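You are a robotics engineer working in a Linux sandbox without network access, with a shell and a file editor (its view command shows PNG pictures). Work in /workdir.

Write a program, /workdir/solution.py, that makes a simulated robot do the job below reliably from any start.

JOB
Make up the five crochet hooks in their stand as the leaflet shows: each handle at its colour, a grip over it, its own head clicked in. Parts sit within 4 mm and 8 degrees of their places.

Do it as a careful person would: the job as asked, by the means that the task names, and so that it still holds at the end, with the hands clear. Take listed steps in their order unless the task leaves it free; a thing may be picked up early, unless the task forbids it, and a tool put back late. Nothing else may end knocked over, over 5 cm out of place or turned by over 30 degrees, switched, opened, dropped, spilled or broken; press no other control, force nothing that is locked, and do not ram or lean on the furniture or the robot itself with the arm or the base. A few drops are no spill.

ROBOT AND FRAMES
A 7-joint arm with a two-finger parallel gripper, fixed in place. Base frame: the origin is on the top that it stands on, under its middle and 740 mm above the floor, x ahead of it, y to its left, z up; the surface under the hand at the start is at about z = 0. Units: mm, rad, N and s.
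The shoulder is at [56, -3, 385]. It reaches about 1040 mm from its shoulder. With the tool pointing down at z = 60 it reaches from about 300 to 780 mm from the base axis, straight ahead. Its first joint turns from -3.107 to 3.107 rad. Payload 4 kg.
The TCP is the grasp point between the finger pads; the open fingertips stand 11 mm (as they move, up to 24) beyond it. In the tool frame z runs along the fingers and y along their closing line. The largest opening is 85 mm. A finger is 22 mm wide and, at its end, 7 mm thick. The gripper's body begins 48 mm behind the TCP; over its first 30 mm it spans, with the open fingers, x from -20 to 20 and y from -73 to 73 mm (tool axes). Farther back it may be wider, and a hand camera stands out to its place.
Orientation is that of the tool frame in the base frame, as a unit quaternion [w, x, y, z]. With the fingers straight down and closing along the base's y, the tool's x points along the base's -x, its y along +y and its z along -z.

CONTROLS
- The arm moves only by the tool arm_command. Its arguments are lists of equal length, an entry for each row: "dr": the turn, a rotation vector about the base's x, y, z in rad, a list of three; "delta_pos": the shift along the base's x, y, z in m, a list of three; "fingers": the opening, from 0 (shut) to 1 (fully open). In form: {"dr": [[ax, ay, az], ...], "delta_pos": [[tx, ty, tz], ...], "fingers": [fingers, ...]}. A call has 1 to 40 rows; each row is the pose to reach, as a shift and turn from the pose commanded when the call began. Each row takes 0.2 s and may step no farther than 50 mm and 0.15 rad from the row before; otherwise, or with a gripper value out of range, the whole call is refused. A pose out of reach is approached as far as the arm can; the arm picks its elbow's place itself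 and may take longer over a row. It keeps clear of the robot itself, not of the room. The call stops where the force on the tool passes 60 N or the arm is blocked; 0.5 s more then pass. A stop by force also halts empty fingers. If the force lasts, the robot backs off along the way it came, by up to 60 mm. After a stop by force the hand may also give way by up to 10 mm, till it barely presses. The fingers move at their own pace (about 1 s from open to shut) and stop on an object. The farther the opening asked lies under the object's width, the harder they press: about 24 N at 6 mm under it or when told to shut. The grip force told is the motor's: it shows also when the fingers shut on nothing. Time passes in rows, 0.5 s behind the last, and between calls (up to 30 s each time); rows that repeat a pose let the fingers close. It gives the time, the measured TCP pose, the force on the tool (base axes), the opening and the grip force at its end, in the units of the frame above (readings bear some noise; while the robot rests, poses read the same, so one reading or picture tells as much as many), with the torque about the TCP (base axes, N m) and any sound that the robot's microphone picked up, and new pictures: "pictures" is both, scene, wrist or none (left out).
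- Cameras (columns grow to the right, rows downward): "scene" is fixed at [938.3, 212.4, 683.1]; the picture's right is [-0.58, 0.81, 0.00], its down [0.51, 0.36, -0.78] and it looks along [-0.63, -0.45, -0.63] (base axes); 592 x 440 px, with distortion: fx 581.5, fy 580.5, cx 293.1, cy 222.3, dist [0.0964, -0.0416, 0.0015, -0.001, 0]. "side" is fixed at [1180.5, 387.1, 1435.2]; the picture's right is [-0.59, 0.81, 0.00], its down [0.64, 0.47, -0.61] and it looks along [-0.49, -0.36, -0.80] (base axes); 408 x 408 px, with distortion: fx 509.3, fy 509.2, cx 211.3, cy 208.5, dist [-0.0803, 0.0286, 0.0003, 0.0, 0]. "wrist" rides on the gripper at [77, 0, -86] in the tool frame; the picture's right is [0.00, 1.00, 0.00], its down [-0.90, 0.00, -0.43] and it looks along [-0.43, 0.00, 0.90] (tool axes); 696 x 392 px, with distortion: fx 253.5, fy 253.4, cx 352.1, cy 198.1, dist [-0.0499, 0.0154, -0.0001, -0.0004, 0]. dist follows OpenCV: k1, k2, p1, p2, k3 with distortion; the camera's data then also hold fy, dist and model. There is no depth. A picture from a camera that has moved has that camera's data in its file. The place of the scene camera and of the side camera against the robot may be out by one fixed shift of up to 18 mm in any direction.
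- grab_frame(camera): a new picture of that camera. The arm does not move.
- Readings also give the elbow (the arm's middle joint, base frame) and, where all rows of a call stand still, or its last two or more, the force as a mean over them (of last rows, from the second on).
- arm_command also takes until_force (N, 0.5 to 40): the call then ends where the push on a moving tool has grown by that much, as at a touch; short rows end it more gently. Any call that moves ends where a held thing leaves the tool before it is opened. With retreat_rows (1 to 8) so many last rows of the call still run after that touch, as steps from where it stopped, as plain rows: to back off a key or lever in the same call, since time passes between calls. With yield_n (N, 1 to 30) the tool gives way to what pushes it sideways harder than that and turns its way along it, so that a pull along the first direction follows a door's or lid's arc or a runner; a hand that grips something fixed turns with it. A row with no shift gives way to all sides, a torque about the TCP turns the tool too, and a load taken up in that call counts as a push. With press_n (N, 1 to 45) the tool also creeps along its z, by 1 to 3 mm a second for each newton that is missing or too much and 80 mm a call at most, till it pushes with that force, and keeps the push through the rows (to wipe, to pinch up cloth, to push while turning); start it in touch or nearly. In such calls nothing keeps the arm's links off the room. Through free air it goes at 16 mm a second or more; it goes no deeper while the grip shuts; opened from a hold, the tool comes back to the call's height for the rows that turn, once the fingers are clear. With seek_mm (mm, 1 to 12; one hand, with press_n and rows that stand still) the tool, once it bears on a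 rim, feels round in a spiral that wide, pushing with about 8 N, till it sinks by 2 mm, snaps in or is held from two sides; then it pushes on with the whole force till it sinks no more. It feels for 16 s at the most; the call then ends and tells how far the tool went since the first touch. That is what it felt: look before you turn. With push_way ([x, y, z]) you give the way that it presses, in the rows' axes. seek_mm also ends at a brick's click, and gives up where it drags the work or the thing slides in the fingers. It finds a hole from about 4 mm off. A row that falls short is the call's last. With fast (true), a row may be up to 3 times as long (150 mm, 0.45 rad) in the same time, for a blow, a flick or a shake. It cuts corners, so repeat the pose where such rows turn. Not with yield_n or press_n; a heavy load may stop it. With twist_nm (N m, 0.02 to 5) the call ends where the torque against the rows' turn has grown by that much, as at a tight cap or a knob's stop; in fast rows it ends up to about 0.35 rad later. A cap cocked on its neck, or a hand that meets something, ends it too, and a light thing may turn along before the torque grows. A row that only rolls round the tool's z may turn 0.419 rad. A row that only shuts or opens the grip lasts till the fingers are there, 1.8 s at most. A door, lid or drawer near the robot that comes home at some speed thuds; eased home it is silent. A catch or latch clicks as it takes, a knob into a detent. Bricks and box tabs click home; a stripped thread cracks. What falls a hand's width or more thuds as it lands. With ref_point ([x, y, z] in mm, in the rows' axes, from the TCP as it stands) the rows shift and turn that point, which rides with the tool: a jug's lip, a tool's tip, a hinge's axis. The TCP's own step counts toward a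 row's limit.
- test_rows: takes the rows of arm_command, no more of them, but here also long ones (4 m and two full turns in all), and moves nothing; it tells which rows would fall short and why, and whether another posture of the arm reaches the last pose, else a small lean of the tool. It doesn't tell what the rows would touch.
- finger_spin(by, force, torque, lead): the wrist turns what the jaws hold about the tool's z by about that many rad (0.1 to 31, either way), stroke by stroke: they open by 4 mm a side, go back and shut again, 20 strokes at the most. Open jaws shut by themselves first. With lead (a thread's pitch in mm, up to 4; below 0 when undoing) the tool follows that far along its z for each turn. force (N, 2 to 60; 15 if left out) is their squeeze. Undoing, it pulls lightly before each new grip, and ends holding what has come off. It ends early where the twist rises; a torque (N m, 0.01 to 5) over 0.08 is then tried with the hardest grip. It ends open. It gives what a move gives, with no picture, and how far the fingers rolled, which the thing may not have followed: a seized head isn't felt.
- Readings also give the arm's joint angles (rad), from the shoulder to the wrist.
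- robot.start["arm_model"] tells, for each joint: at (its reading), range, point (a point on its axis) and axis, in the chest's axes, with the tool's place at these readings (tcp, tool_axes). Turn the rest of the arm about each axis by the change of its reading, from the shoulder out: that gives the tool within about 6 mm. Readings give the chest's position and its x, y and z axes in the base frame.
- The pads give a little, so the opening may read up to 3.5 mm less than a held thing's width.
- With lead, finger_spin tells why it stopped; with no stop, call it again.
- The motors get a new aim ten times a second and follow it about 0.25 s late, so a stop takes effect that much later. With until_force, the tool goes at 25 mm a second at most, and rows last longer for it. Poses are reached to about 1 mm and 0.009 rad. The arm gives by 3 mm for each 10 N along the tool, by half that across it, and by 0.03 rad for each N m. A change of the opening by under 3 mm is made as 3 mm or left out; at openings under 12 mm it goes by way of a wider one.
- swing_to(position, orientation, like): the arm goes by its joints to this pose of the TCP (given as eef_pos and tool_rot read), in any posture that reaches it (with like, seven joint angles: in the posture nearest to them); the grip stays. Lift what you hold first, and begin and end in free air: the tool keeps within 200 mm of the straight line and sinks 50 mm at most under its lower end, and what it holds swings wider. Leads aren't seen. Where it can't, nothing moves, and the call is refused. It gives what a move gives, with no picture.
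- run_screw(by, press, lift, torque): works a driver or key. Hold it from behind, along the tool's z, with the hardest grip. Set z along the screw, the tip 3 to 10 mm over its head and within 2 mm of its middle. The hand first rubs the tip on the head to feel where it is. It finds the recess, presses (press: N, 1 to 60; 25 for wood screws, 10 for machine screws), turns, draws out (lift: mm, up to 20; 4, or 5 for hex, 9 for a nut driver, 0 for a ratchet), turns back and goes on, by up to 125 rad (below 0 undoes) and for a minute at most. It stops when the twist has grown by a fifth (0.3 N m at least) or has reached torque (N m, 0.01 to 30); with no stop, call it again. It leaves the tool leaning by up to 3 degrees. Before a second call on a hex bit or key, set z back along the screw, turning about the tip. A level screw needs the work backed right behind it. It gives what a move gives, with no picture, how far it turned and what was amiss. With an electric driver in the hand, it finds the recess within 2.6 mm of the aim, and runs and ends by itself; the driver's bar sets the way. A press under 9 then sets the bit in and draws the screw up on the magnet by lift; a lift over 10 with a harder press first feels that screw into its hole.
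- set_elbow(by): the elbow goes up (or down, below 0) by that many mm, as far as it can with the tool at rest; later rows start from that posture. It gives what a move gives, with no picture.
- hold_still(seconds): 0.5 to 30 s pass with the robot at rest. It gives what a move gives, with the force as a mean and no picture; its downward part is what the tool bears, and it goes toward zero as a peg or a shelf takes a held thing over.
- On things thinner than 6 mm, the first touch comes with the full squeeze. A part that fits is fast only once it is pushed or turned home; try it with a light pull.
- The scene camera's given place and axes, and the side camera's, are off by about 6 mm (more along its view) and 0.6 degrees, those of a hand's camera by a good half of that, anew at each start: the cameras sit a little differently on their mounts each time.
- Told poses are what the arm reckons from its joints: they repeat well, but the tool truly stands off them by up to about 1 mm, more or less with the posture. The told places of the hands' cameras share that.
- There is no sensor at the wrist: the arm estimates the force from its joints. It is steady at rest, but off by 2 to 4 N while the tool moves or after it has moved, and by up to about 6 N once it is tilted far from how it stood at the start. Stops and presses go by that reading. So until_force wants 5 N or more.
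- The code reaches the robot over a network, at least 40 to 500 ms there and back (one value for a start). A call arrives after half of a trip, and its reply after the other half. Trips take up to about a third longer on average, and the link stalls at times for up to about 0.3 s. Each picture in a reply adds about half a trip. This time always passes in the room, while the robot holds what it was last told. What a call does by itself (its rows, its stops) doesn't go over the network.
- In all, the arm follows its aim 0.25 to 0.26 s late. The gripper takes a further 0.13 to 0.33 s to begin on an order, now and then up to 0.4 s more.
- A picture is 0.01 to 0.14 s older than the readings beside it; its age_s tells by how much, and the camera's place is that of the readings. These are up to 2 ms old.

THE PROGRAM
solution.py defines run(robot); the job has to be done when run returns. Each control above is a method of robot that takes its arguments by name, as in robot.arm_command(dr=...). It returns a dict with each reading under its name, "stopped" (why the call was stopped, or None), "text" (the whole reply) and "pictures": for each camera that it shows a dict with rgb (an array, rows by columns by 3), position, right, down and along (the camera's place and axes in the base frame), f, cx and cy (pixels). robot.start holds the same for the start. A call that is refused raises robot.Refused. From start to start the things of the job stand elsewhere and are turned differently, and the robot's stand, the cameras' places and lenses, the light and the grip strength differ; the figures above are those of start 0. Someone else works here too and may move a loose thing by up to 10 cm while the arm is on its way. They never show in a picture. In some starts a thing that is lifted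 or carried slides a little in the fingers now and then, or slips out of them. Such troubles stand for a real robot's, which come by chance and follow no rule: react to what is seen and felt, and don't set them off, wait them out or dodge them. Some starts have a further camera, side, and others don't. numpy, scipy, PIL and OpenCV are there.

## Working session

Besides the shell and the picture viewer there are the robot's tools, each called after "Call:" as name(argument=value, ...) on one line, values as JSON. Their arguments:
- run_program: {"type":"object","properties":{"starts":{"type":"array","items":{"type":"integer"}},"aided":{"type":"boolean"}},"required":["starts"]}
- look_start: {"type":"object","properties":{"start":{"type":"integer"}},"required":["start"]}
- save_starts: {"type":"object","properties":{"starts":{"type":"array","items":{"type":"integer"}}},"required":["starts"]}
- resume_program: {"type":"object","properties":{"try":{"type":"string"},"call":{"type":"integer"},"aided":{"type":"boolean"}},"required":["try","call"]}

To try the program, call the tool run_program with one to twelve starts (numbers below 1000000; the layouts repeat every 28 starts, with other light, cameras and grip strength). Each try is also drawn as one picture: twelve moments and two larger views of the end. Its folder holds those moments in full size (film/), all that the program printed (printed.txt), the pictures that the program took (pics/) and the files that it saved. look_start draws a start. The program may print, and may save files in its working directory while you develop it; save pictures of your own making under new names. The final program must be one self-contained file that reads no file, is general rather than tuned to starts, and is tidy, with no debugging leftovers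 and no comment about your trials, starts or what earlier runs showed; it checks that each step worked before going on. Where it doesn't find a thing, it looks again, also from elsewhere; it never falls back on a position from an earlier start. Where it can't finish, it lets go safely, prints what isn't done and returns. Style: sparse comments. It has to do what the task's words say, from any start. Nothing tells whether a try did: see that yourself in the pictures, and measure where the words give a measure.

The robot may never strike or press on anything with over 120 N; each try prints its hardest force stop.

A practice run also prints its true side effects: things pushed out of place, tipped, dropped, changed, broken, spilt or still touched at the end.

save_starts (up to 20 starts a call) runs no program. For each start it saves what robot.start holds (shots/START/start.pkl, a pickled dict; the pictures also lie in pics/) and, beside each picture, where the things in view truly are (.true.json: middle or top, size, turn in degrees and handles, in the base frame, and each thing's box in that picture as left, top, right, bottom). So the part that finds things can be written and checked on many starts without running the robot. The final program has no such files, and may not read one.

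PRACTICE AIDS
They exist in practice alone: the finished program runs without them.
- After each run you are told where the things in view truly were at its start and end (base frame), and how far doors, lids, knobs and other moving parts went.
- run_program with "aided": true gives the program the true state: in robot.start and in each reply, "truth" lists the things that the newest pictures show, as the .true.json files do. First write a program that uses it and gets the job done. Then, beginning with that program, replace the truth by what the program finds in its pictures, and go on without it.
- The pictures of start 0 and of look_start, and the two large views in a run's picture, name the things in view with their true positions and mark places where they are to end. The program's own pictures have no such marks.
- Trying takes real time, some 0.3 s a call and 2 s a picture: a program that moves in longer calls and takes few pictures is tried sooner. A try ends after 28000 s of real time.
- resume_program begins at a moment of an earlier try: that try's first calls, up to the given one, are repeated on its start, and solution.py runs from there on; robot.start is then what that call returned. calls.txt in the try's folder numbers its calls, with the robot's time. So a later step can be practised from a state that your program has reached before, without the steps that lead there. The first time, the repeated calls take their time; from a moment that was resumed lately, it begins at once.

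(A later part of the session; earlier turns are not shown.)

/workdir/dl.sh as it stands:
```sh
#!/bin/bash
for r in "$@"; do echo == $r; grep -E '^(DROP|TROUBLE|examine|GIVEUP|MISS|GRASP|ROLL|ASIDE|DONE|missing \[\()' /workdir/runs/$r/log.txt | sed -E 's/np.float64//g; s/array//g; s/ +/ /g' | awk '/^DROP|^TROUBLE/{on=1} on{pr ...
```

```bash
cd /workdir && ls runs | tail -12; ./dl.sh 017_start2 | head -120
```

```text
014_start4
014_start5
014_start6
014_start7
014_start9
015_start39
015_start40
015_start41
016_start0
016_start2
017_start0
017_start2
== 017_start2
DROP the blue handle f 0.66 [ 197.5 -533.8 210.1]
examine the blue handle share 0.76 score 0.88 [ 243.76 -478.42 8.71] [ 0.86 0.51 -0.1 ]
GRASP the blue handle [ 243.76 -478.42 8.71] cost 9.38 tilt -6 opening 33
      6 MISS handle 2
DONE handle
DROP the purple handle f 0.88 [ 102.5 -456.9 208.5]
examine the purple handle share 0.48 score 0.74 [ 111.58 -461.77 86.92] [ 0. -0. 1.]
GRASP the purple handle [ 111.58 -461.77 86.92] cost 0.95 tilt -0 opening 27
DONE handle
DROP the red handle f 0.61 [ 199.3 -506.1 208.4]
examine the red handle share 0.81 score 0.80 [ 201.39 -414.37 7.75] [-0.77 0.64 0. ]
GRASP the red handle [ 201.39 -414.37 7.75] cost 1.48 tilt -24 opening 27
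ASIDE the red handle 23 [ 324.45 -583.99 28.88] 4.465837650808832
examine the red handle share 0.93 score 0.85 [ 329.28 -582.41 8.1 ] [-0.94 -0.34 -0. ]
GRASP the red handle [ 329.28 -582.41 8.1 ] cost 3.72 tilt -30 opening 27
TROUBLE the red handle is no longer where it was
examine the red handle share 0.96 score 0.85 [ 333.6 -690.37 8.54] [ 0.1 -1. 0. ]
examine the yellow handle share 0.88 score 0.97 [ 405.53 -514.51 56.87] [ 0. -0. 1.]
GRASP the red handle [ 333.6 -690.37 8.54] cost 0.96 tilt 12 opening 27
ASIDE the red handle 34 [ -60.96 -425.74 28.18] 4.8214495492501666
examine the red handle share 0.82 score 0.86 [ -52.73 -428.77 8.14] [-0.91 0.41 -0. ]
GRASP the red handle [ -52.73 -428.77 8.14] cost 3.83 tilt -42 opening 27
DONE handle
DROP the green handle f -0.12 [ 363.7 -487.3 174. ]
GRASP the yellow handle [ 405.43 -514.78 58.05] cost 0.25 tilt -0 opening 27
DONE handle
DROP a grip f 0.93 [ 195. -575.6 186.5]
examine a grip share 0.90 score 0.70 [ 250.14 -624.99 10.09] [-0.74 0.67 0. ]
GRASP a grip [ 250.14 -624.99 10.09] cost 4.54 tilt -12 opening 38
DONE grip
DROP a grip f 0.82 [ 157. -538.1 189.6]
examine a grip share 0.78 score 0.97 [ 164.08 -563.58 53.23] [ 0. -0. 1.]
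GRASP a grip [ 164.08 -563.58 53.23] cost 5.07 tilt -18 opening 38
TROUBLE a grip is no longer where it was
examine a grip share 0.00 score -0.00 [ 453.99 -400.72 19.5 ] [0. 0. 1.]
examine a grip share 0.81 score 0.97 [ 163.96 -563.46 53.22] [ 0. -0. 1.]
GRASP a grip [ 163.96 -563.46 53.22] cost 6.32 tilt 18 opening 38
DONE grip
DROP a grip f 0.20 [ -18.5 -376.2 171.1]
examine a grip share 0.98 score 0.81 [-130.8 -413.16 10.64] [-0.71 -0.7 -0. ]
GRASP a grip [-130.8 -413.16 10.64] cost 4.77 tilt 30 opening 38
      4 MISS grip 4
TROUBLE a grip does not go into its place
examine a grip share 0.98 score 0.82 [-130.24 -414.68 14.12] [ 0.69 0.7 -0.19]
GRASP a grip [-130.24 -414.68 14.12] cost 5.31 tilt 6 opening 38
DONE grip
DROP a grip f 0.95 [ 92.2 -449.5 186.1]
examine a grip share 0.00 score -0.00 [ 455.9 -400.71 19.5 ] [0. 0. 1.]
missing [('grip', 'black', 1)]
examine a grip share 0.00 score 0.00 [ 455.9 -400.71 19.5 ] [0. 0. 1.]
examine a grip share 0.74 score 0.77 [ 80.26 -428.65 64.13] [-0.7 0.67 -0.25]
GRASP a grip [ 80.26 -428.65 64.13] cost 4.67 tilt 42 opening 38
DONE grip
DROP a grip f 0.64 [ 71. -459.4 176.4]
examine a grip share 0.73 score 0.95 [ 84.21 -428.65 44.3 ] [0.96 0.26 0. ]
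GRASP a grip [ 84.21 -428.65 44.3 ] cost 9.08 tilt 66 opening 56
DONE grip
DROP the red head f 0.43 [ 179.7 -446.5 183. ]
examine the red head share 0.64 score 0.98 [ 154.29 -433.95 7.93] [-0.9 0.43 -0. ]
examine a grip share 0.53 score 0.68 [ 48.36 -487.81 10.36] [ 0.63 -0.77 0. ]
ROLL a grip [ 48.36 -487.81 10.36] [-0.77 -0.63 0. ] 71 [(([-22.53, -18.4 , -5.14]), (20.05352282957881))]
examine a grip share 0.79 score 0.69 [ 38.31 -495.96 9.99] [ 0.63 -0.77 0. ]
ROLL a grip [ 38.31 -495.96 9.99] [-0.77 -0.63 0. ] 103 [(([-27.9 , -22.75, -0. ]), (-7.016709298534875e-15))]
examine a grip share 0.87 score 0.75 [ 28.61 -503.87 9.94] [-0.63 0.77 0. ]
GRASP a grip [ 28.61 -503.87 9.94] cost 5.44 tilt 18 opening 38
DONE grip
examine the red head share 0.74 score 0.98 [ 181.29 -554.96 42.76] [-0.98 -0.18 0. ]
GRASP the red head [ 181.29 -554.96 42.76] cost 10.62 tilt 42 opening 50
ASIDE the red head 24 [ -61.41 -404.58 27.76] 5.264051677853684
examine the red head share 0.79 score 0.98 [ 174.68 -555.31 42.2 ] [-0.99 -0.11 -0. ]
GRASP the red head [ 174.68 -555.31 42.2 ] cost 7.75 tilt -0 opening 50
ASIDE the red head 35 [ 281.86 -646.61 26.96] 4.396436002487429
examine the red head share 0.86 score 0.98 [ 281.99 -646.18 8.12] [-0.83 -0.55 0. ]
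GRASP the red head [ 281.99 -646.18 8.12] cost 4.49 tilt -12 opening 32
MISS head 1
TROUBLE the red handle is not in its place
examine the red head share 0.70 score 0.88 [ 285.33 -650.04 9.29] [-0.82 -0.57 -0.1 ]
examine a grip share 0.91 score 0.79 [ -47.48 -436.01 9.99] [ 0.49 -0.87 -0. ]
examine a grip share 0.31 score 0.00 [ -51.57 -437.25 9.97] [ 0.5 -0.87 0. ]
examine a grip share 0.89 score 0.78 [ 311.74 -632.49 10.48] [ 0.84 0.54 -0. ]
missing [('handle', 'red', 1)]
examine the red handle share 0.54 score 0.71 [ 338.58 -615.54 7.86] [-0.84 -0.54 -0. ]
GRASP the red handle [ 338.58 -615.54 7.86] cost 8.08 tilt -18 opening 27
TROUBLE the red handle does not show in its place
examine a grip share 0.92 score 0.78 [ -47.43 -435.96 10.05] [ 0.49 -0.87 0. ]
examine a grip share 0.31 score 0.00 [ -51.87 -437.53 9.64] [ 0.5 -0.87 0. ]
examine a grip share 0.00 score -0.00 [ 449.03 -382.04 19.5 ] [0. 0. 1.]
missing [('handle', 'red', 1), ('head', 'red', 1), ('grip', 'black', 1)]
examine a grip share 0.00 score -0.00 [ 449.03 -382.04 19.5 ] [0. 0. 1.]
examine a grip share 0.03 score -0.01 [-247.85 -470.66 20.31] [ 0. -0. 1.]
missing [('handle', 'red', 1), ('head', 'red', 1), ('grip', 'black', 1)]
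examine a grip share 0.00 score -0.00 [ 449.03 -382.04 19.5 ] [0. 0. 1.]
examine a grip share 0.03 score -0.02 [-247.18 -470.12 20.4 ] [ 0. -0. 1.]
missing [('handle', 'red', 1), ('head', 'red', 1), ('grip', 'black', 1)]
examine a grip share 0.03 score -0.01 [-247.85 -470.63 20.3 ] [ 0. -0. 1.]
examine a grip share 0.28 score 0.45 [ 158.9 -535.24 47.51] [0.24 0.27 0.93]
missing [('handle', 'red', 1), ('head', 'red', 1), ('grip', 'black', 1)]
examine a grip share 0.04 score -0.00 [-252.46 -472.61 19.7 ] [ 0.08 -0.24 0.97]
examine a grip share 0.21 score 0.33 [ 157.92 -525.15 55.39] [-0.13 -0.27 0.95]
missing [('handle', 'red', 1), ('head', 'red', 1), ('grip', 'black', 1)]
examine a grip share 0.19 score 0.28 [-248.27 -466.83 21.8 ] [-0.07 -0.21 0.98]
examine a grip share 0.04 score -0.13 [ 162.03 -527.24 50.71] [-0. 0. 1.]
missing [('handle', 'red', 1), ('head', 'red', 1), ('grip', 'black', 1)]
examine a grip share 0.04 score -0.02 [-249.27 -471.04 20.36] [0. 0. 1.]
examine a grip share 0.04 score -0.12 [ 161.28 -528.11 54.13] [ 0. -0. 1.]
missing [('handle', 'red', 1), ('head', 'red', 1), ('grip', 'black', 1)]
examine a grip share 0.03 score -0.03 [-249.2 -471.52 20.2 ] [ 0. -0. 1.]
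missing [('handle', 'red', 1), ('head', 'red', 1), ('grip', 'black', 1)]
GIVEUP handle 1 []
GRASP a grip [ -47.43 -435.96 10.05] cost 3.62 tilt -42 opening 38
TROUBLE the hand met something on its way to a grip
examine a grip share 0.82 score 0.74 [ -47.3 -435.96 10.26] [-0.49 0.87 -0. ]
GRASP a grip [ -47.3 -435.96 10.26] cost 4.85 tilt 48 opening 38
TROUBLE the hand met something on its way to a grip
examine a grip share 0.82 score 0.74 [ -47.29 -435.98 10.06] [ 0.49 -0.87 0. ]
GRASP a grip [ -47.29 -435.98 10.06] cost 6.20 tilt 42 opening 38
TROUBLE the hand met something on its way to a grip
examine a grip share 0.77 score 0.70 [ -47.35 -435.93 10.24] [-0.48 0.88 -0. ]
GRASP a grip [ -47.35 -435.93 10.24] cost 7.72 tilt -42 opening 38
```

```bash
cd /workdir && grep -n -E '^(DROP|GRASP|MISS|DONE|TROUBLE|ASIDE|ROLL)' runs/017_start2/log.txt | head -70 | cut -c1-110; ls runs/017_start2 | head -20; ls runs/017_start2 | wc -l
```

```text
46:GRASP the blue handle [ 447.37 -541.91   58.05] cost 0.06 tilt -0 opening 27
61:DROP the blue handle f 0.66 [ 197.5 -533.8  210.1]
65:TROUBLE the blue handle is not in the hand
116:GRASP the blue handle [ 243.76 -478.42    8.71] cost 9.38 tilt -6 opening 33
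166:MISS handle 2
199:MISS handle 2
232:MISS handle 2
265:MISS handle 2
298:MISS handle 2
331:MISS handle 2
372:DONE handle
379:GRASP the purple handle [ 321.69 -460.49   58.05] cost 0.28 tilt -0 opening 27
394:DROP the purple handle f 0.88 [ 102.5 -456.9  208.5]
397:TROUBLE the purple handle is not in the hand
459:GRASP the purple handle [ 111.58 -461.77   86.92] cost 0.95 tilt -0 opening 27
492:DONE handle
494:GRASP the red handle [ 279.78 -433.08   58.05] cost 0.04 tilt -0 opening 27
509:DROP the red handle f 0.61 [ 199.3 -506.1  208.4]
512:TROUBLE the red handle is not in the hand
561:GRASP the red handle [ 201.39 -414.37    7.75] cost 1.48 tilt -24 opening 27
574:ASIDE the red handle 23 [ 324.45 -583.99   28.88] 4.465837650808832
603:GRASP the red handle [ 329.28 -582.41    8.1 ] cost 3.72 tilt -30 opening 27
610:TROUBLE the red handle is no longer where it was
672:GRASP the red handle [ 333.6  -690.37    8.54] cost 0.96 tilt 12 opening 27
685:ASIDE the red handle 34 [ -60.96 -425.74   28.18] 4.8214495492501666
715:GRASP the red handle [ -52.73 -428.77    8.14] cost 3.83 tilt -42 opening 27
753:DONE handle
755:GRASP the green handle [ 363.7  -487.5    58.05] cost 0.08 tilt -0 opening 27
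770:DROP the green handle f -0.12 [ 363.7 -487.3  174. ]
774:TROUBLE the green handle is not in the hand
809:GRASP the yellow handle [ 405.43 -514.78   58.05] cost 0.25 tilt -0 opening 27
843:DONE handle
845:GRASP the green handle [ 363.3  -487.14   58.05] cost 1.08 tilt -0 opening 27
879:DONE handle
881:GRASP a grip [ 233.72 -632.52   19.5 ] cost 0.05 tilt -0 opening 38
896:DROP a grip f 0.93 [ 195.  -575.6  186.5]
899:TROUBLE a grip is not in the hand
950:GRASP a grip [ 250.14 -624.99   10.09] cost 4.54 tilt -12 opening 38
992:DONE grip
998:GRASP a grip [ 195.94 -704.01   19.5 ] cost 0.42 tilt -6 opening 38
1013:DROP a grip f 0.82 [ 157.  -538.1  189.6]
1016:TROUBLE a grip is not in the hand
1066:GRASP a grip [ 164.08 -563.58   53.23] cost 5.07 tilt -18 opening 38
1073:TROUBLE a grip is no longer where it was
1132:GRASP a grip [ 163.96 -563.46   53.22] cost 6.32 tilt 18 opening 38
1171:DONE grip
1173:GRASP a grip [ -68.98 -342.01   19.5 ] cost 0.87 tilt 12 opening 38
1188:DROP a grip f 0.20 [ -18.5 -376.2  171.1]
1192:TROUBLE a grip is not in the hand
1242:GRASP a grip [-130.8  -413.16   10.64] cost 4.77 tilt 30 opening 38
1311:MISS grip 4
1359:MISS grip 4
1375:MISS grip 4
1423:MISS grip 4
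1425:TROUBLE a grip does not go into its place
1481:GRASP a grip [-130.24 -414.68   14.12] cost 5.31 tilt 6 opening 38
1521:DONE grip
1524:GRASP a grip [  19.8  -337.94   19.5 ] cost 0.69 tilt -12 opening 38
1539:DROP a grip f 0.95 [  92.2 -449.5  186.1]
1542:TROUBLE a grip is not in the hand
1623:GRASP a grip [  80.26 -428.65   64.13] cost 4.67 tilt 42 opening 38
1662:DONE grip
1664:GRASP a grip [ -27.78 -280.86   19.5 ] cost 1.00 tilt -18 opening 38
1679:DROP a grip f 0.64 [  71.  -459.4  176.4]
1683:TROUBLE a grip is not in the hand
1734:GRASP a grip [  84.21 -428.65   44.3 ] cost 9.08 tilt 66 opening 56
1785:DONE grip
1787:GRASP the red head [ 180.98 -356.09   29.55] cost 1.17 tilt -6 opening 32
1802:DROP the red head f 0.43 [ 179.7 -446.5  183. ]
1806:TROUBLE the red head is not in the hand
calls.txt
film
film.png
giveup_grip0.pkl
giveup_handle1.pkl
giveup_head2.pkl
giveup_head3.pkl
giveup_head4.pkl
log.txt
pics
printed.txt
show001_v010.jpg
show002_v011.jpg
show003_v019.jpg
show004_v019.jpg
show005_v020.jpg
show006_v021.jpg
show007_v057.jpg
show008_v058.jpg
show009_v059.jpg
846
```

```bash
cd /workdir && sed -n '116,372p' runs/017_start2/log.txt | sed -E 's/ +/ /g; s/q \[.*//' | cut -c1-170 | awk 'NR<56 || /ENTER|HOME|slide|stand|MISS/' | head -110
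```

```text
GRASP the blue handle [ 243.76 -478.42 8.71] cost 9.38 tilt -6 opening 33
 . 177.3 move [ 255.3 -470.9 147. ] -> [255.4, -470.9, 146.7] F [-0.6, 1.1, 0.8] gap 32.8 
VIEW 20
close_in the blue handle score 0.85 share 0.79 [ 0.58 0.27 -0.07] [49.19 28.82]
 . 181.9 move [ 255.9 -470.7 67. ] {'until_force': 12} -> [255.4, -470.7, 67.1] F [0.5, 0.1, 0.1] gap 32.8 
VIEW 21
close_in the blue handle score 0.74 share 0.62 [ 0.7 0.38 -0.1 ] [49.53 28.24]
 . 184.7 move [ 256.7 -470.4 27. ] {'until_force': 12} -> [256.5, -470.8, 26.8] F [0.2, 0.8, -1.4] gap 32.8 
 . 186.4 move [ 256.7 -470.4 27. ] -> [256.4, -470.6, 26.8] F [0.4, 0.8, -1.4] gap 10.8 
 . 187.7 move [ 256.7 -470.4 27. ] -> [256.4, -470.6, 26.8] F [0.4, 0.7, -1.4] gap 10.8 
closed 10.8 32.6
 . 189.2 move [ 256.7 -470.4 52. ] -> [256.6, -470.2, 51.8] F [0.5, -0.7, -0.9] gap 10.8 
 . 190.6 move [ 256.7 -470.4 147. ] -> [256.5, -470.0, 147.1] F [0.7, 0.2, -1.3] gap 10.8 
 . 191.9 move [ 256.7 -470.4 192. ] -> [256.7, -470.4, 191.8] F [0.0, -0.9, -1.9] gap 10.8 
 . 193.1 move [ 256.7 -470.4 237. ] -> [256.4, -470.1, 236.9] F [-0.4, -0.9, -2.2] gap 10.8 
 . 196.7 swing [ 434.4 -534.6 164.8] [-0.99 0.8 -0.02 1.71 -0.45 0.08 1.25] -> [434.3, -534.6, 165.0] F [0.1, -1.1, -0.6] gap 10.8 
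 . 200.0 swing [ 337.7 -586.8 139.5] [-0.85 0.98 -0.01 1.83 -1.05 -0.75 0.64] -> [338.1, -587.0, 139.2] F [-0.7, 0.0, -0.7] gap 10.8 
 . 203.1 swing [ 138.8 -476.4 237. ] [-0.71 1.16 -0. 1.96 -1.64 -1.57 0.02] -> [138.7, -475.5, 237.6] F [-1.3, 0.6, -2.2] gap 10.8 
 . 204.3 move [ 138.8 -476.4 188.9] -> [138.7, -476.0, 189.3] F [-1.6, -0.8, -0.8] gap 10.8 
 . 205.7 move [ 138.8 -476.4 188.9] -> [138.6, -476.0, 189.0] F [-1.9, -0.7, -0.9] gap 10.8 
VIEW 22
stand labels 0.00 share 0.60 [ 0.17 0.14 -0.46]
 . 207.0 move [ 138.8 -476.4 233.9] -> [138.3, -475.8, 234.3] F [-2.3, 0.2, -2.5] gap 10.8 
 . 210.4 swing [ 263.7 -602.4 128.2] [-0.92 0.98 0.04 1.84 -1.11 -0.69 0.72] -> [263.0, -602.5, 128.2] F [-2.9, 0.6, -1.2] gap 10.8 
 . 213.7 swing [ 310.3 -590.2 157.1] [-1.18 0.8 0.02 1.72 -0.55 0.12 1.42] -> [310.0, -590.4, 157.5] F [0.5, 0.2, -0.9] gap 10.8 
 . 217.3 swing [ 124.9 -490.3 233.9] [-1.44 0.61 -0. 1.59 0. 0.94 2.12] -> [124.5, -490.1, 234.1] F [0.3, -1.0, -0.8] gap 10.8 
 . 218.2 move [ 124.9 -490.3 230. ] -> [125.1, -490.0, 230.0] F [0.3, -0.8, -0.9] gap 10.8 
 . 219.6 move [ 124.9 -490.3 230. ] -> [125.1, -490.0, 230.0] F [0.4, -1.0, -1.0] gap 10.8 
VIEW 23
 . 229.6 swing [ 124.9 -490.3 230. ] [-1.44 0.62 -0. 1.6 -0. 0.93 -1.02] -> [125.1, -490.3, 229.7] F [0.8, 0.4, -0.6] gap 10.8 
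 . 230.9 move [ 124.9 -490.3 230. ] -> [125.1, -490.4, 229.7] F [0.8, 0.5, -0.7] gap 10.8 
VIEW 24
stand again [ 125.07 -490.2 2.25]
 . 232.3 move [ 124.9 -490.3 233.9] -> [124.8, -490.2, 234.7] F [1.2, -0.4, -1.0] gap 10.8 
 . 235.6 swing [ 306.2 -599.1 161.5] [-1.18 0.8 0.03 1.71 -0.57 0.1 -0.65] -> [306.2, -598.8, 161.0] F [-0.5, 0.4, -0.5] gap 10.8 
 . 239.0 swing [ 260.8 -608.6 135.1] [-0.94 0.98 0.02 1.83 -1.11 -0.73 -0.31] -> [261.3, -608.5, 135.2] F [-1.4, 0.1, -2.2] gap 10.8 
 . 242.3 swing [ 139. -476.2 233.9] [-0.71 1.17 -0. 1.95 -1.64 -1.57 0.02] -> [139.2, -475.5, 233.8] F [-2.6, 0.4, -2.7] gap 10.8 
 . 243.4 move [ 139. -476.2 188.9] -> [139.3, -475.9, 188.4] F [-1.6, 0.6, -0.6] gap 10.8 
 . 244.8 move [ 139. -476.2 188.9] -> [139.1, -475.9, 188.9] F [-1.7, 0.6, -0.8] gap 10.8 
VIEW 25
stand labels 0.00 share 0.60 [ 0.13 0.1 -0.45]
 . 248.3 move [ 139. -476.2 133.9] {'until_force': 12} -> [138.7, -476.5, 134.3] F [-1.2, 0.3, -0.5] gap 10.8 
VIEW 26
slide 0.0 1.77 against 1.77
stand labels 0.00 share 0.00 [0. 0. 0.]
 . 249.4 move [ 139. -476.2 133.9] -> [138.8, -476.5, 134.4] F [-1.3, 0.3, -0.6] gap 10.8 
 . 251.6 move [ 139. -476.2 102.9] {'until_force': 10} -> [138.8, -476.4, 102.8] F [-1.4, 0.2, -2.0] gap 10.8 
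 . 253.5 move [ 139. -476.2 91.9] {'until_force': 12} -> [139.1, -476.2, 99.8] stopped in row 6: the force on the tool changed by as much as was asked; the commanded pose
ENTER handle lag 7.9
 . 254.4 move [ 139. -476.2 100.3] -> [139.2, -476.1, 99.8] F [-2.4, 0.8, -1.2] gap 10.8 
MISS handle 2
 . 255.3 move [ 139. -476.2 109.9] -> [139.0, -475.8, 109.7] F [-2.5, 0.7, -2.1] gap 10.8 
 . 257.1 move [ 139. -476.2 188.9] -> [138.6, -476.1, 188.5] F [-1.6, 0.5, -2.4] gap 10.8 
VIEW 27
stand labels 0.00 share 0.60 [0.05 0.04 0.1 ]
stand again [ 124.97 -490.33 2.25]
stand labels 0.00 share 0.60 [-0.07 -0.05 -0.33]
slide -2.0 1.77 against 1.71
stand labels 0.00 share 0.10 [-0.04 -0.04 0.04]
ENTER handle lag 8.0
MISS handle 2
stand labels 0.00 share 0.50 [-0.14 -0.11 -0.45]
stand again [ 124.95 -490.34 2.25]
stand labels 0.00 share 0.60 [0.18 0.15 0.34]
slide -2.0 1.77 against 1.68
stand labels 0.00 share 0.00 [0. 0. 0.]
ENTER handle lag 7.8
MISS handle 2
stand labels 0.00 share 0.60 [ 0.13 0.11 -0.04]
stand again [ 124.91 -490.19 2.25]
stand labels 0.00 share 0.60 [-0.02 -0.01 -0.04]
slide -2.25 1.82 against 1.78
stand labels 0.00 share 0.25 [-2.41 -1.56 0.09]
ENTER handle lag 8.3
MISS handle 2
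stand labels 0.00 share 0.60 [-0.02 -0.02 -0.06]
stand again [ 125.11 -490.24 2.25]
stand labels 0.00 share 0.60 [-0.14 -0.12 0.08]
slide -0.75 2.00 against 2.00
stand labels 0.00 share 0.00 [0. 0. 0.]
ENTER handle lag 8.3
MISS handle 2
stand labels 0.00 share 0.60 [-0.05 -0.04 -0.26]
stand again [ 125.07 -490.28 2.25]
stand labels 0.00 share 0.60 [-0.14 -0.11 0.08]
slide 0.25 2.00 against 2.00
stand labels 0.00 share 0.20 [-0.33 0.25 0.01]
ENTER handle lag 8.7
MISS handle 2
stand labels 0.00 share 0.60 [ 0.07 0.05 -0.29]
stand again [ 124.84 -490.21 2.25]
stand labels 0.00 share 0.60 [ 0.02 0.01 -0.16]
slide 0.25 1.98 against 1.98
stand labels 0.00 share 0.00 [0. 0. 0.]
ENTER handle lag -0.1
HOME handle short 3.3
```

```bash
cd /workdir && grep -h -B1 '^TRUTH' runs/017_start*/log.txt | grep -v '^--' | sed -E 's/array//g; s/ +/ /g' | paste - - | grep -v 'None' | cut -c9-260 | sed -E 's/share [0-9.]+ score [-0-9.]+//' | awk 'NR<=45' | cut -c1-220
```

```text
a grip  [ 509.66 -293.53 53.89] [-0. 0. 1.]	TRUTH [([510.0, -294.0, 54.0], -121.0, 180, [34.0, 73.0])] (([ 509.7, -293.5, 53.9]), ([97., 0.]))
the blue head  [ 202.97 -317.43 8.52] [-1. -0.03 -0. ]	TRUTH [([189.0, -318.0, 8.0], -89.0, 90, [-3.0, 19.0])] (([ 188.5, -317.9, 8.5]), ([-178., 90.]))
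the blue head  [ 203.14 -317.16 8.18] [-1. -0.03 -0. ]	TRUTH [([189.0, -318.0, 8.0], -89.0, 90, [-3.0, 19.0])] (([ 188.7, -317.6, 8.2]), ([-178., 90.]))
the blue head  [ 202.92 -316.41 8.01] [-1. -0.03 -0. ]	TRUTH [([189.0, -317.0, 8.0], -88.0, 90, [-3.0, 19.0])] (([ 188.5, -316.9, 8. ]), ([-178., 90.]))
the blue handle  [ 243.76 -478.42 8.71] [ 0.86 0.51 -0.1 ]	TRUTH [([235.0, -483.0, 8.0], -59.0, 90, [-2.0, 19.0])] (([ 236. , -483. , 9.6]), ([31., 96.]))
the purple handle  [ 111.58 -461.77 86.92] [ 0. -0. 1.]	TRUTH [([113.0, -463.0, 77.0], 148.0, 0, [34.0, 120.0])] (([ 111.6, -461.8, 77.9]), ([-19., 0.]))
the red handle  [ 201.39 -414.37 7.75] [-0.77 0.64 0. ]	TRUTH [([208.0, -420.0, 8.0], -130.0, 90, [-1.0, 18.0])] (([ 208.3, -420.2, 7.7]), ([140., 90.]))
the red handle  [ 329.28 -582.41 8.1 ] [-0.94 -0.34 -0. ]	TRUTH [([337.0, -579.0, 8.0], -70.0, 90, [-2.0, 17.0])] (([ 337.8, -579.3, 8.1]), ([-160., 90.]))
the red handle  [ 333.6 -690.37 8.54] [ 0.1 -1. 0. ]	TRUTH [([333.0, -681.0, 8.0], -175.0, 90, [-3.0, 19.0])] (([ 332.7, -681.4, 8.5]), ([-84., 90.]))
the yellow handle  [ 405.53 -514.51 56.87] [ 0. -0. 1.]	TRUTH [([405.0, -514.0, 49.0], 147.0, 0, [6.0, 92.0])] (([ 405.5, -514.5, 47.8]), ([-41., 0.]))
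the red handle  [ -52.73 -428.77 8.14] [-0.91 0.41 -0. ]	TRUTH [([-45.0, -432.0, 8.0], 66.0, 90, [-3.0, 19.0])] (([ -44.5, -432.5, 8.1]), ([156., 90.]))
a grip  [ 250.14 -624.99 10.09] [-0.74 0.67 0. ]	TRUTH [([250.0, -625.0, 10.0], 48.0, 90, [-3.0, 23.0])] (([ 250.1, -625. , 10.1]), ([138., 90.]))
a grip  [ 164.08 -563.58 53.23] [ 0. -0. 1.]	TRUTH [([190.0, -571.0, 78.0], 4.0, 180, [58.0, 97.0])] (([ 164.1, -563.6, 53.2]), ([-17., 0.]))
a grip  [ 163.96 -563.46 53.22] [ 0. -0. 1.]	TRUTH [([190.0, -571.0, 78.0], 4.0, 180, [58.0, 97.0])] (([ 164. , -563.5, 53.2]), ([-17., 0.]))
a grip  [-130.8 -413.16 10.64] [-0.71 -0.7 -0. ]	TRUTH [([190.0, -571.0, 78.0], 4.0, 180, [58.0, 97.0]), ([-131.0, -413.0, 10.0], 134.0, 90, [-3.0, 23.0])] (([-130.8, -413.2, 10.6]), ([-135., 90.]))
a grip  [-130.24 -414.68 14.12] [ 0.69 0.7 -0.19]	TRUTH [([190.0, -571.0, 78.0], 4.0, 180, [58.0, 97.0]), ([-130.0, -414.0, 14.0], 169.0, 103, [-3.0, 32.0])] (([-130.2, -414.7, 14.1]), ([ 45., 101.]))
a grip  [ 80.26 -428.65 64.13] [-0.7 0.67 -0.25]	TRUTH [([190.0, -571.0, 78.0], 4.0, 180, [58.0, 97.0]), ([80.0, -428.0, 64.0], -161.0, 105, [46.0, 83.0]), ([57.0, -406.0, 78.0], -27.0, 176, [57.0, 99.0])] (([ 80.3, -428
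a grip  [ 84.21 -428.65 44.3 ] [0.96 0.26 0. ]	TRUTH [([190.0, -571.0, 78.0], 4.0, 180, [58.0, 97.0]), ([92.0, -449.0, 78.0], -105.0, 180, [58.0, 97.0]), ([84.0, -428.0, 44.0], 105.0, 90, [30.0, 59.0]), ([59.0, -409.0, 7
the red head  [ 154.29 -433.95 7.93] [-0.9 0.43 -0. ]	TRUTH [([141.0, -427.0, 8.0], 65.0, 90, [-2.0, 19.0])] (([ 141.2, -427.8, 7.9]), ([155., 90.]))
a grip  [ 48.36 -487.81 10.36] [ 0.63 -0.77 0. ]	TRUTH [([190.0, -573.0, 78.0], 6.0, 180, [58.0, 97.0]), ([88.0, -454.0, 78.0], -106.0, 180, [58.0, 97.0]), ([123.0, -493.0, 78.0], -88.0, 180, [58.0, 97.0]), ([48.0, -488.
a grip  [ 38.31 -495.96 9.99] [ 0.63 -0.77 0. ]	TRUTH [([190.0, -573.0, 78.0], 6.0, 180, [58.0, 97.0]), ([88.0, -454.0, 78.0], -106.0, 180, [58.0, 97.0]), ([123.0, -493.0, 78.0], -88.0, 180, [58.0, 97.0]), ([38.0, -496.0
a grip  [ 28.61 -503.87 9.94] [-0.63 0.77 0. ]	TRUTH [([190.0, -573.0, 78.0], 6.0, 180, [58.0, 97.0]), ([88.0, -454.0, 78.0], -106.0, 180, [58.0, 97.0]), ([123.0, -493.0, 78.0], -88.0, 180, [58.0, 97.0]), ([28.0, -504.0,
the red head  [ 317.42 -592.33 7.52] [-0.82 -0.57 -0. ]	TRUTH [([305.0, -601.0, 8.0], 125.0, 90, [-3.0, 19.0])] (([ 305.6, -600.6, 7.5]), ([-145., 90.]))
the red head  [ 181.29 -554.96 42.76] [-0.98 -0.18 0. ]	TRUTH [([167.0, -557.0, 42.0], 100.0, 90, [31.0, 53.0])] (([ 167.1, -557.6, 42.8]), ([-169., 90.]))
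the red head  [ 174.68 -555.31 42.2 ] [-0.99 -0.11 -0. ]	TRUTH [([160.0, -556.0, 42.0], 96.0, 90, [33.0, 51.0])] (([ 160.3, -556.9, 42.2]), ([-174., 90.]))
the red head  [ 281.99 -646.18 8.12] [-0.83 -0.55 0. ]	TRUTH [([270.0, -654.0, 8.0], 124.0, 90, [-1.0, 17.0])] (([ 269.9, -654.1, 8.1]), ([-147., 90.]))
the red head  [ 285.33 -650.04 9.29] [-0.82 -0.57 -0.1 ]	TRUTH [([273.0, -658.0, 10.0], 124.0, 89, [-1.0, 21.0])] (([ 273.5, -658.3, 7.8]), ([-145., 96.]))
a grip  [ -47.48 -436.01 9.99] [ 0.49 -0.87 -0. ]	TRUTH [([312.0, -632.0, 10.0], 123.0, 90, [-3.0, 23.0]), ([-47.0, -436.0, 10.0], 29.0, 90, [-4.0, 25.0]), ([90.0, -452.0, 78.0], -104.0, 180, [58.0, 97.0]), ([125.0, -490
a grip  [ 311.74 -632.49 10.48] [ 0.84 0.54 -0. ]	TRUTH [([312.0, -632.0, 10.0], 123.0, 90, [-3.0, 23.0]), ([-47.0, -436.0, 10.0], 29.0, 90, [-4.0, 25.0]), ([90.0, -452.0, 78.0], -104.0, 180, [58.0, 97.0]), ([125.0, -490
the red handle  [ 338.58 -615.54 7.86] [-0.84 -0.54 -0. ]	TRUTH [([331.0, -620.0, 10.0], 123.0, 90, [0.0, 19.0])] (([ 346.2, -610.7, 7.9]), ([-147., 90.]))
a grip  [ -47.43 -435.96 10.05] [ 0.49 -0.87 0. ]	TRUTH [([-47.0, -436.0, 10.0], 29.0, 90, [-4.0, 25.0]), ([90.0, -452.0, 78.0], -104.0, 180, [58.0, 97.0]), ([125.0, -490.0, 78.0], -86.0, 180, [58.0, 97.0])] (([ -47.4, -
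a grip  [ -47.3 -435.96 10.26] [-0.49 0.87 -0. ]	TRUTH [([176.0, -546.0, 44.0], -95.0, 90, [31.0, 58.0]), ([-47.0, -436.0, 10.0], 29.0, 90, [-4.0, 25.0]), ([90.0, -452.0, 78.0], -104.0, 180, [58.0, 97.0]), ([125.0, -490.
a grip  [ -47.29 -435.98 10.06] [ 0.49 -0.87 0. ]	TRUTH [([176.0, -546.0, 44.0], -95.0, 90, [31.0, 58.0]), ([-47.0, -436.0, 10.0], 29.0, 90, [-4.0, 25.0]), ([90.0, -452.0, 78.0], -104.0, 180, [58.0, 97.0]), ([125.0, -490
a grip  [ -47.35 -435.93 10.24] [-0.48 0.88 -0. ]	TRUTH [([176.0, -546.0, 44.0], -95.0, 90, [31.0, 58.0]), ([-47.0, -436.0, 10.0], 29.0, 90, [-4.0, 25.0]), ([90.0, -452.0, 78.0], -104.0, 180, [58.0, 97.0]), ([125.0, -490
a grip  [ -47.24 -436.06 10.07] [-0.49 0.87 -0. ]	TRUTH [([176.0, -546.0, 44.0], -95.0, 90, [31.0, 58.0]), ([-47.0, -436.0, 10.0], 29.0, 90, [-4.0, 25.0]), ([90.0, -452.0, 78.0], -104.0, 180, [58.0, 97.0]), ([125.0, -490
a grip  [ -47.62 -436.11 9.82] [-0.49 0.87 -0. ]	TRUTH [([176.0, -546.0, 44.0], -95.0, 90, [31.0, 58.0]), ([-47.0, -436.0, 10.0], 29.0, 90, [-4.0, 25.0]), ([90.0, -452.0, 78.0], -104.0, 180, [58.0, 97.0]), ([125.0, -490.
```

```bash
cd /workdir && sed -n '1242,1521p' runs/017_start2/log.txt | sed -E 's/ +/ /g; s/q \[.*//' | cut -c1-150 | grep -E 'GRASP|close_in|closed|ENTER|HOME|slide|MISS|handle top|TROUBLE' | head -60; grep -n -E '^(GRASP the red head|MISS head|TROUBLE the red handle is not in its)' runs/017_start2/log.txt | cut -c1-100
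```

```text
GRASP a grip [-130.8 -413.16 10.64] cost 4.77 tilt 30 opening 38
close_in a grip score 0.78 share 0.95 [-0.18 -0.75 0.04] [40.84 40.18]
close_in a grip score 0.57 share 0.79 [0.09 0.11 0.1 ] [40.79 40.24]
closed 20.0 4.9
slide -0.25 2.85 against 2.85
close_in the yellow handle score 0.95 share 0.86 [0.3 0.39 0.01] [ 0.14 -0.08]
handle top at [ 0.38 0.34 39.71]
ENTER grip lag 0.4
slide -1.0 1.48 against 1.48
HOME grip short 31.6
MISS grip 4
slide -0.5 1.94 against 1.94
close_in the yellow handle score 0.97 share 0.81 [0.87 0.07 0.05] [ 0.01 -0.11]
handle top at [ 0.88 0.01 39.75]
ENTER grip lag 8.2
MISS grip 4
slide -0.5 2.18 against 2.18
close_in the yellow handle score 0.96 share 0.87 [-0.11 0.76 -0.02] [-0.03 -0.18]
handle top at [-0.13 0.66 39.68]
ENTER grip lag 7.7
MISS grip 4
slide -0.5 2.06 against 2.06
close_in the yellow handle score 0.96 share 0.85 [-0.07 0.47 0.01] [ 0.02 -0.05]
handle top at [-0.06 0.45 39.71]
ENTER grip lag 7.8
MISS grip 4
TROUBLE a grip does not go into its place
GRASP a grip [-130.24 -414.68 14.12] cost 5.31 tilt 6 opening 38
close_in a grip score 0.76 share 0.96 [0.18 0.13 0.03] [-39.53 -40.06]
close_in a grip score 0.67 share 0.86 [ 0.03 -0.12 0.07] [-39.47 -40.12]
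closed 20.0 5.5
slide -0.25 2.49 against 2.49
close_in the yellow handle score 0.92 share 0.89 [-0.55 1.05 0.16] [-0.17 0.12]
handle top at [-0.64 1.12 39.86]
ENTER grip lag -0.5
slide -0.5 1.49 against 1.49
HOME grip short 0.1
close_in a grip score 0.88 share 0.56 [ 0.13 1.15 -0.1 ] [-0. 0.01]
1787:GRASP the red head [ 180.98 -356.09   29.55] cost 1.17 tilt -6 opening 32
1970:GRASP the red head [ 154.29 -433.95    7.93] cost 5.51 tilt -36 opening 23
2014:GRASP the red head [ 317.42 -592.33    7.52] cost 3.92 tilt -30 opening 32
2051:MISS head 1
2074:MISS head 1
2151:GRASP the red head [ 181.29 -554.96   42.76] cost 10.62 tilt 42 opening 50
2196:GRASP the red head [ 174.68 -555.31   42.2 ] cost 7.75 tilt -0 opening 50
2240:GRASP the red head [ 281.99 -646.18    8.12] cost 4.49 tilt -12 opening 32
2292:MISS head 1
2304:TROUBLE the red handle is not in its place
```

```bash
cd /workdir && sed -n '1296,1312p' runs/017_start2/log.txt | sed -E 's/ +/ /g; s/q \[.*//' | cut -c1-250;  echo; sed -n '2014,2085p' runs/017_start2/log.txt | sed -E 's/ +/ /g; s/q \[.*//; s/stopped in row ([0-9]+): the force on the tool changed by as much as was asked; the commanded pose.* F /STOP F /' | cut -c1-190 | grep -v -E 'swing|VIEW'; echo;  sed -n '2272,2306p' runs/017_start2/log.txt | sed -E 's/ +/ /g; s/q \[.*//; s/stopped in row ([0-9]+): the force on the tool changed by as much as was asked; the commanded pose.* F /STOP F /' | cut -c1-190 | grep -v -E 'swing'
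```

```text
VIEW 189
slide -0.25 2.85 against 2.85
stand labels 0.88 share 0.60 [ 1.17 -0.55 0.23]
close_in the yellow handle score 0.95 share 0.86 [0.3 0.39 0.01] [ 0.14 -0.08]
handle top at [ 0.38 0.34 39.71]
 . 1890.5 move [ 43.5 -409.7 153.1] -> [43.7, -409.7, 153.0] F [1.5, 1.4, -0.4] gap 20.0 
 . 1892.2 move [ 43.5 -409.7 134.1] {'until_force': 10} -> [43.5, -409.6, 134.1] F [1.2, 1.4, 0.3] gap 20.0 
 . 1894.7 move [ 43.5 -409.7 122.1] {'until_force': 12} -> [43.2, -409.9, 122.5] F [3.1, 1.6, 1.4] gap 20.8 
ENTER grip lag 0.4
 . 1896.1 move [ 43.5 -409.7 122.1] -> [43.3, -409.9, 122.5] F [3.1, 1.6, 1.1] gap 21.2 
VIEW 190
slide -1.0 1.48 against 1.48
 . 1898.1 move [ 43.5 -409.7 87.4] {'until_force': 14} -> [44.4, -409.6, 121.0] stopped in row 6: the force on the tool changed by as much as was asked; the commanded pose now lies on the row's line, as far along as the tool got F [2.2, 1.5, 0.9] gap
HOME grip short 31.6
 . 1899.0 move [ 43.5 -409.7 121.5] -> [43.3, -410.1, 121.4] F [4.8, 1.6, 0.4] gap 21.2 
MISS grip 4
 . 1900.1 move [ 43.5 -409.7 141.1] -> [42.4, -410.1, 141.1] F [2.0, 1.3, -0.2] gap 21.2 

GRASP the red head [ 317.42 -592.33 7.52] cost 3.92 tilt -30 opening 32
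 . 2913.5 move [ 309.9 -597.6 148.2] -> [309.7, -597.6, 148.0] F [3.0, 0.3, 0.5] gap 31.6 
close_in the red head score 0.97 share 0.80 [0.31 0.11 0.01] [-46.85 -32.98]
 . 2918.0 move [ 310.2 -597.5 68.2] {'until_force': 12} -> [310.0, -597.9, 68.2] F [1.7, 0.0, -0.6] gap 31.6 
close_in the red head score 0.97 share 0.86 [0.4 0.09 0.11] [-46.83 -33.01]
 . 2920.7 move [ 310.6 -597.4 28.2] {'until_force': 12} -> [311.1, -597.4, 28.3] F [1.0, 1.7, -0.6] gap 31.6 
 . 2922.2 move [ 310.6 -597.4 28.2] -> [311.0, -597.3, 28.0] F [0.8, 1.8, -0.4] gap 16.0 
 . 2923.6 move [ 310.6 -597.4 28.2] -> [311.0, -597.3, 28.1] F [0.9, 1.9, -0.4] gap 16.0 
closed 16.0 32.8
 . 2925.1 move [ 310.6 -597.4 53.2] -> [310.4, -597.9, 52.9] F [2.7, 1.2, 0.0] gap 16.0 
 . 2926.4 move [ 310.6 -597.4 148.2] -> [311.1, -597.4, 148.2] F [2.5, 0.5, 0.0] gap 16.0 
 . 2927.7 move [ 310.6 -597.4 193.2] -> [310.2, -597.5, 193.4] F [2.1, 1.4, -0.1] gap 16.0 
 . 2935.8 move [ 177.1 -523.2 196.7] -> [177.3, -523.6, 196.6] F [-3.1, 0.8, -1.6] gap 16.0 
stand labels 0.94 share 0.95 [-2.97 1.06 -0.22]
 . 2937.9 move [ 177.1 -523.2 176.7] {'until_force': 12} -> [177.2, -523.4, 176.3] F [-0.5, 1.8, -1.4] gap 16.0 
slide -0.5 3.27 against 3.27
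stand labels 0.95 share 0.88 [ 0.37 -0.39 -0.04]
close_in a grip score 0.83 share 0.60 [0.91 0.19 0. ] [0. 0.01]
top share 0.67 [-0.66 0.07 0.69]
handle top at [ 0.25 0.27 12. ]
 . 2939.1 move [ 174.6 -522.4 176.7] -> [174.9, -522.5, 176.6] F [-1.1, 1.7, -2.1] gap 16.0 
 . 2941.8 move [ 174.6 -522.4 131.7] {'until_force': 10} -> [174.6, -522.4, 131.4] F [-1.6, 1.4, -0.7] gap 16.0 
 . 2943.9 move [ 174.6 -522.4 122.7] {'until_force': 12} -> [174.6, -522.8, 123.0] F [-1.7, 1.4, -1.0] gap 16.0 
ENTER head lag 0.3
 . 2946.6 move [ 174.6 -522.4 107.7] {'until_force': 30} -> [174.7, -524.0, 118.0] F [-0.8, 2.4, 17.3] gap 16.0 
HOME head short 3.3 
 . 2948.3 move [ 174.6 -522.4 103.7] {'until_force': 30} -> [175.5, -525.6, 117.1] F [-0.8, 2.9, 21.1] gap 15.6 
HOME head short 2.4 
 . 2951.2 move [ 174.6 -522.4 99.7] {'until_force': 30} -> [176.7, -527.2, 115.9] F [0.9, 3.1, 49.5] gap 16.0 
HOME head short 1.2 
 . 2952.2 move [ 174.6 -522.4 116.4] -> [177.3, -524.8, 116.4] F [3.3, -2.7, 47.4] gap 16.0 
MISS head 1
 . 2953.6 move [ 174.6 -522.4 138.7] -> [175.1, -518.7, 118.6] F [2.6, -2.4, 15.6] gap 16.0 
 . 2955.2 move [ 174.3 -522.7 196.7] -> [170.7, -518.3, 187.4] F [-1.0, 1.9, -0.5] gap 16.0 
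stand labels 0.95 share 0.89 [-0.32 0.35 0.1 ]
 . 2957.3 move [ 174.3 -522.7 176.7] {'until_force': 12} -> [170.5, -518.4, 167.0] F [-1.4, 0.9, -1.3] gap 16.0 
slide -0.5 3.29 against 3.29
stand labels 0.95 share 0.87 [ 0.12 0.03 -0.04]
close_in a grip score 0.79 share 0.64 [ 0.48 -0.53 0. ] [ 0.01 -0. ]
top share 0.78 [-0.21 -0.44 0.7 ]
handle top at [ 0.28 -0.96 12. ]
 . 2958.4 move [ 174.5 -523.3 176.7] -> [170.5, -518.4, 167.0] F [-1.3, 0.9, -1.2] gap 16.0 
 . 2961.1 move [ 174.5 -523.3 131.7] {'until_force': 10} -> [170.5, -519.5, 124.7] F [-2.1, 1.4, 3.4] gap 16.0 
 . 2963.0 move [ 174.5 -523.3 122.7] {'until_force': 12} -> [170.4, -520.6, 124.6] STOP F [-1.3, -0.1, 0.9] gap 16.0 
ENTER head lag 1.9
 . 2965.9 move [ 174.5 -523.3 107.7] {'until_force': 30} -> [172.5, -525.4, 122.5] F [-3.8, 6.9, 26.0] gap 16.0 
HOME head short 7.8 
 . 2969.0 move [ 174.5 -523.3 103.7] {'until_force': 30} -> [173.8, -524.7, 117.6] F [-3.2, 6.7, 42.9] gap 16.0 
HOME head short 2.9 
 . 2972.5 move [ 174.5 -523.3 99.7] {'until_force': 30} -> [172.4, -524.8, 116.9] stopped in row 11: the arm was blocked (hand on something outside); the commanded pose is now the measured o
HOME head short 2.2 
 . 2973.4 move [ 174.5 -523.3 117.4] -> [174.1, -524.5, 118.9] F [-2.2, 2.0, 6.5] gap 16.0 {'stops so far': 1} 
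MISS head 1
 . 2974.7 move [ 174.5 -523.3 138.7] -> [174.2, -522.7, 137.5] F [-0.1, 0.0, -0.8] gap 16.0 {'stops so far': 1} 
 . 2976.3 move [ 174.2 -522.3 196.7] -> [174.0, -522.3, 195.3] F [-1.2, 0.4, -1.0] gap 16.0 {'stops so far': 1} 
stand labels 0.94 share 0.95 [ 0.36 -0.06 0.02]
 . 2978.4 move [ 174.2 -522.3 176.7] {'until_force': 12} -> [173.6, -522.1, 175.2] F [-0.7, 1.1, -1.8] gap 16.0 {'stops so far': 1} 
slide 5.25 2.06 against 0.72
stand labels 0.94 share 0.81 [-0.2 0.16 -0.02]
close_in a grip score 0.81 share 0.52 [ 0.07 0.09 -0. ] [0.01 0. ]
top share 0.51 [0.18 0.39 0.7 ]
handle top at [ 0.26 0.49 12. ]

VIEW 320
stand labels 0.78 share 0.95 [-0.85 0.34 0.04]
 . 3307.7 move [ 178.9 -521.7 157.3] {'until_force': 12} -> [178.8, -521.8, 157.4] F [-2.0, 0.6, -1.2] gap 16.0 {'stops so far': 1} 
VIEW 321
slide -0.25 3.56 against 3.56
stand labels 0.93 share 1.00 [ 0.42 -0.26 0.02]
close_in a grip score 0.90 share 0.71 [ 0.2 -0.36 -0. ] [ 0.04 -0.01]
top share 0.57 [-0.17 0.09 0.7 ]
handle top at [ 0.04 -0.27 12. ]
 . 3308.9 move [ 178.6 -521.8 157.3] -> [178.8, -521.8, 157.3] F [-2.0, 0.6, -1.3] gap 16.0 {'stops so far': 1} 
 . 3311.1 move [ 178.6 -521.8 126.3] {'until_force': 10} -> [178.8, -521.6, 126.0] F [-2.0, 2.4, -1.3] gap 16.0 {'stops so far': 1} 
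 . 3313.2 move [ 178.6 -521.8 117.3] {'until_force': 12} -> [179.1, -521.8, 117.9] F [-1.4, 1.3, 0.5] gap 16.0 {'stops so far': 1} 
ENTER head lag 0.6
 . 3316.0 move [ 178.6 -521.8 102.3] {'until_force': 30} -> [179.2, -524.2, 112.2] F [-2.5, 2.1, 17.4] gap 16.0 {'stops so far': 1} 
HOME head short 2.9 
 . 3317.7 move [ 178.6 -521.8 98.3] {'until_force': 30} -> [178.9, -524.3, 111.6] F [-1.2, 5.0, 24.5] gap 16.0 {'stops so far': 1} 
HOME head short 2.3 
 . 3320.6 move [ 178.6 -521.8 94.3] {'until_force': 30} -> [179.1, -523.3, 111.0] F [-1.4, 5.3, 43.7] gap 16.0 {'stops so far': 1} 
HOME head short 1.7 
 . 3321.5 move [ 178.6 -521.8 111.5] -> [176.5, -523.6, 111.6] F [-1.5, 0.0, 43.6] gap 16.0 {'stops so far': 1} 
MISS head 1
 . 3322.9 move [ 178.6 -521.8 133.3] -> [177.3, -521.8, 113.0] F [-1.9, -1.0, 14.8] gap 16.0 {'stops so far': 1} 
 . 3324.5 move [ 178.5 -521.6 177.3] -> [179.1, -517.9, 167.3] F [-1.3, 1.9, -1.9] gap 16.0 {'stops so far': 1} 
VIEW 322
stand labels 0.90 share 0.87 [-0.4 0.14 0.03]
 . 3326.6 move [ 178.5 -521.6 157.3] {'until_force': 12} -> [178.7, -517.5, 147.5] F [-1.1, 1.6, -2.6] gap 16.0 {'stops so far': 1} 
VIEW 323
slide -0.5 3.21 against 3.21
stand labels 0.84 share 0.97 [ 0.43 -0.19 0. ]
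close_in a grip score 0.65 share 0.04 [-4.7 0.09 0. ] [-0. 0.]
top share 0.00 [0. 0. 0.2]
handle top at None
TROUBLE the red handle is not in its place
 . 3328.9 move [ 178.5 -521.6 260. ] -> [179.3, -517.8, 251.1] F [-1.5, 0.2, -2.7] gap 16.0 {'stops so far': 1} 
```

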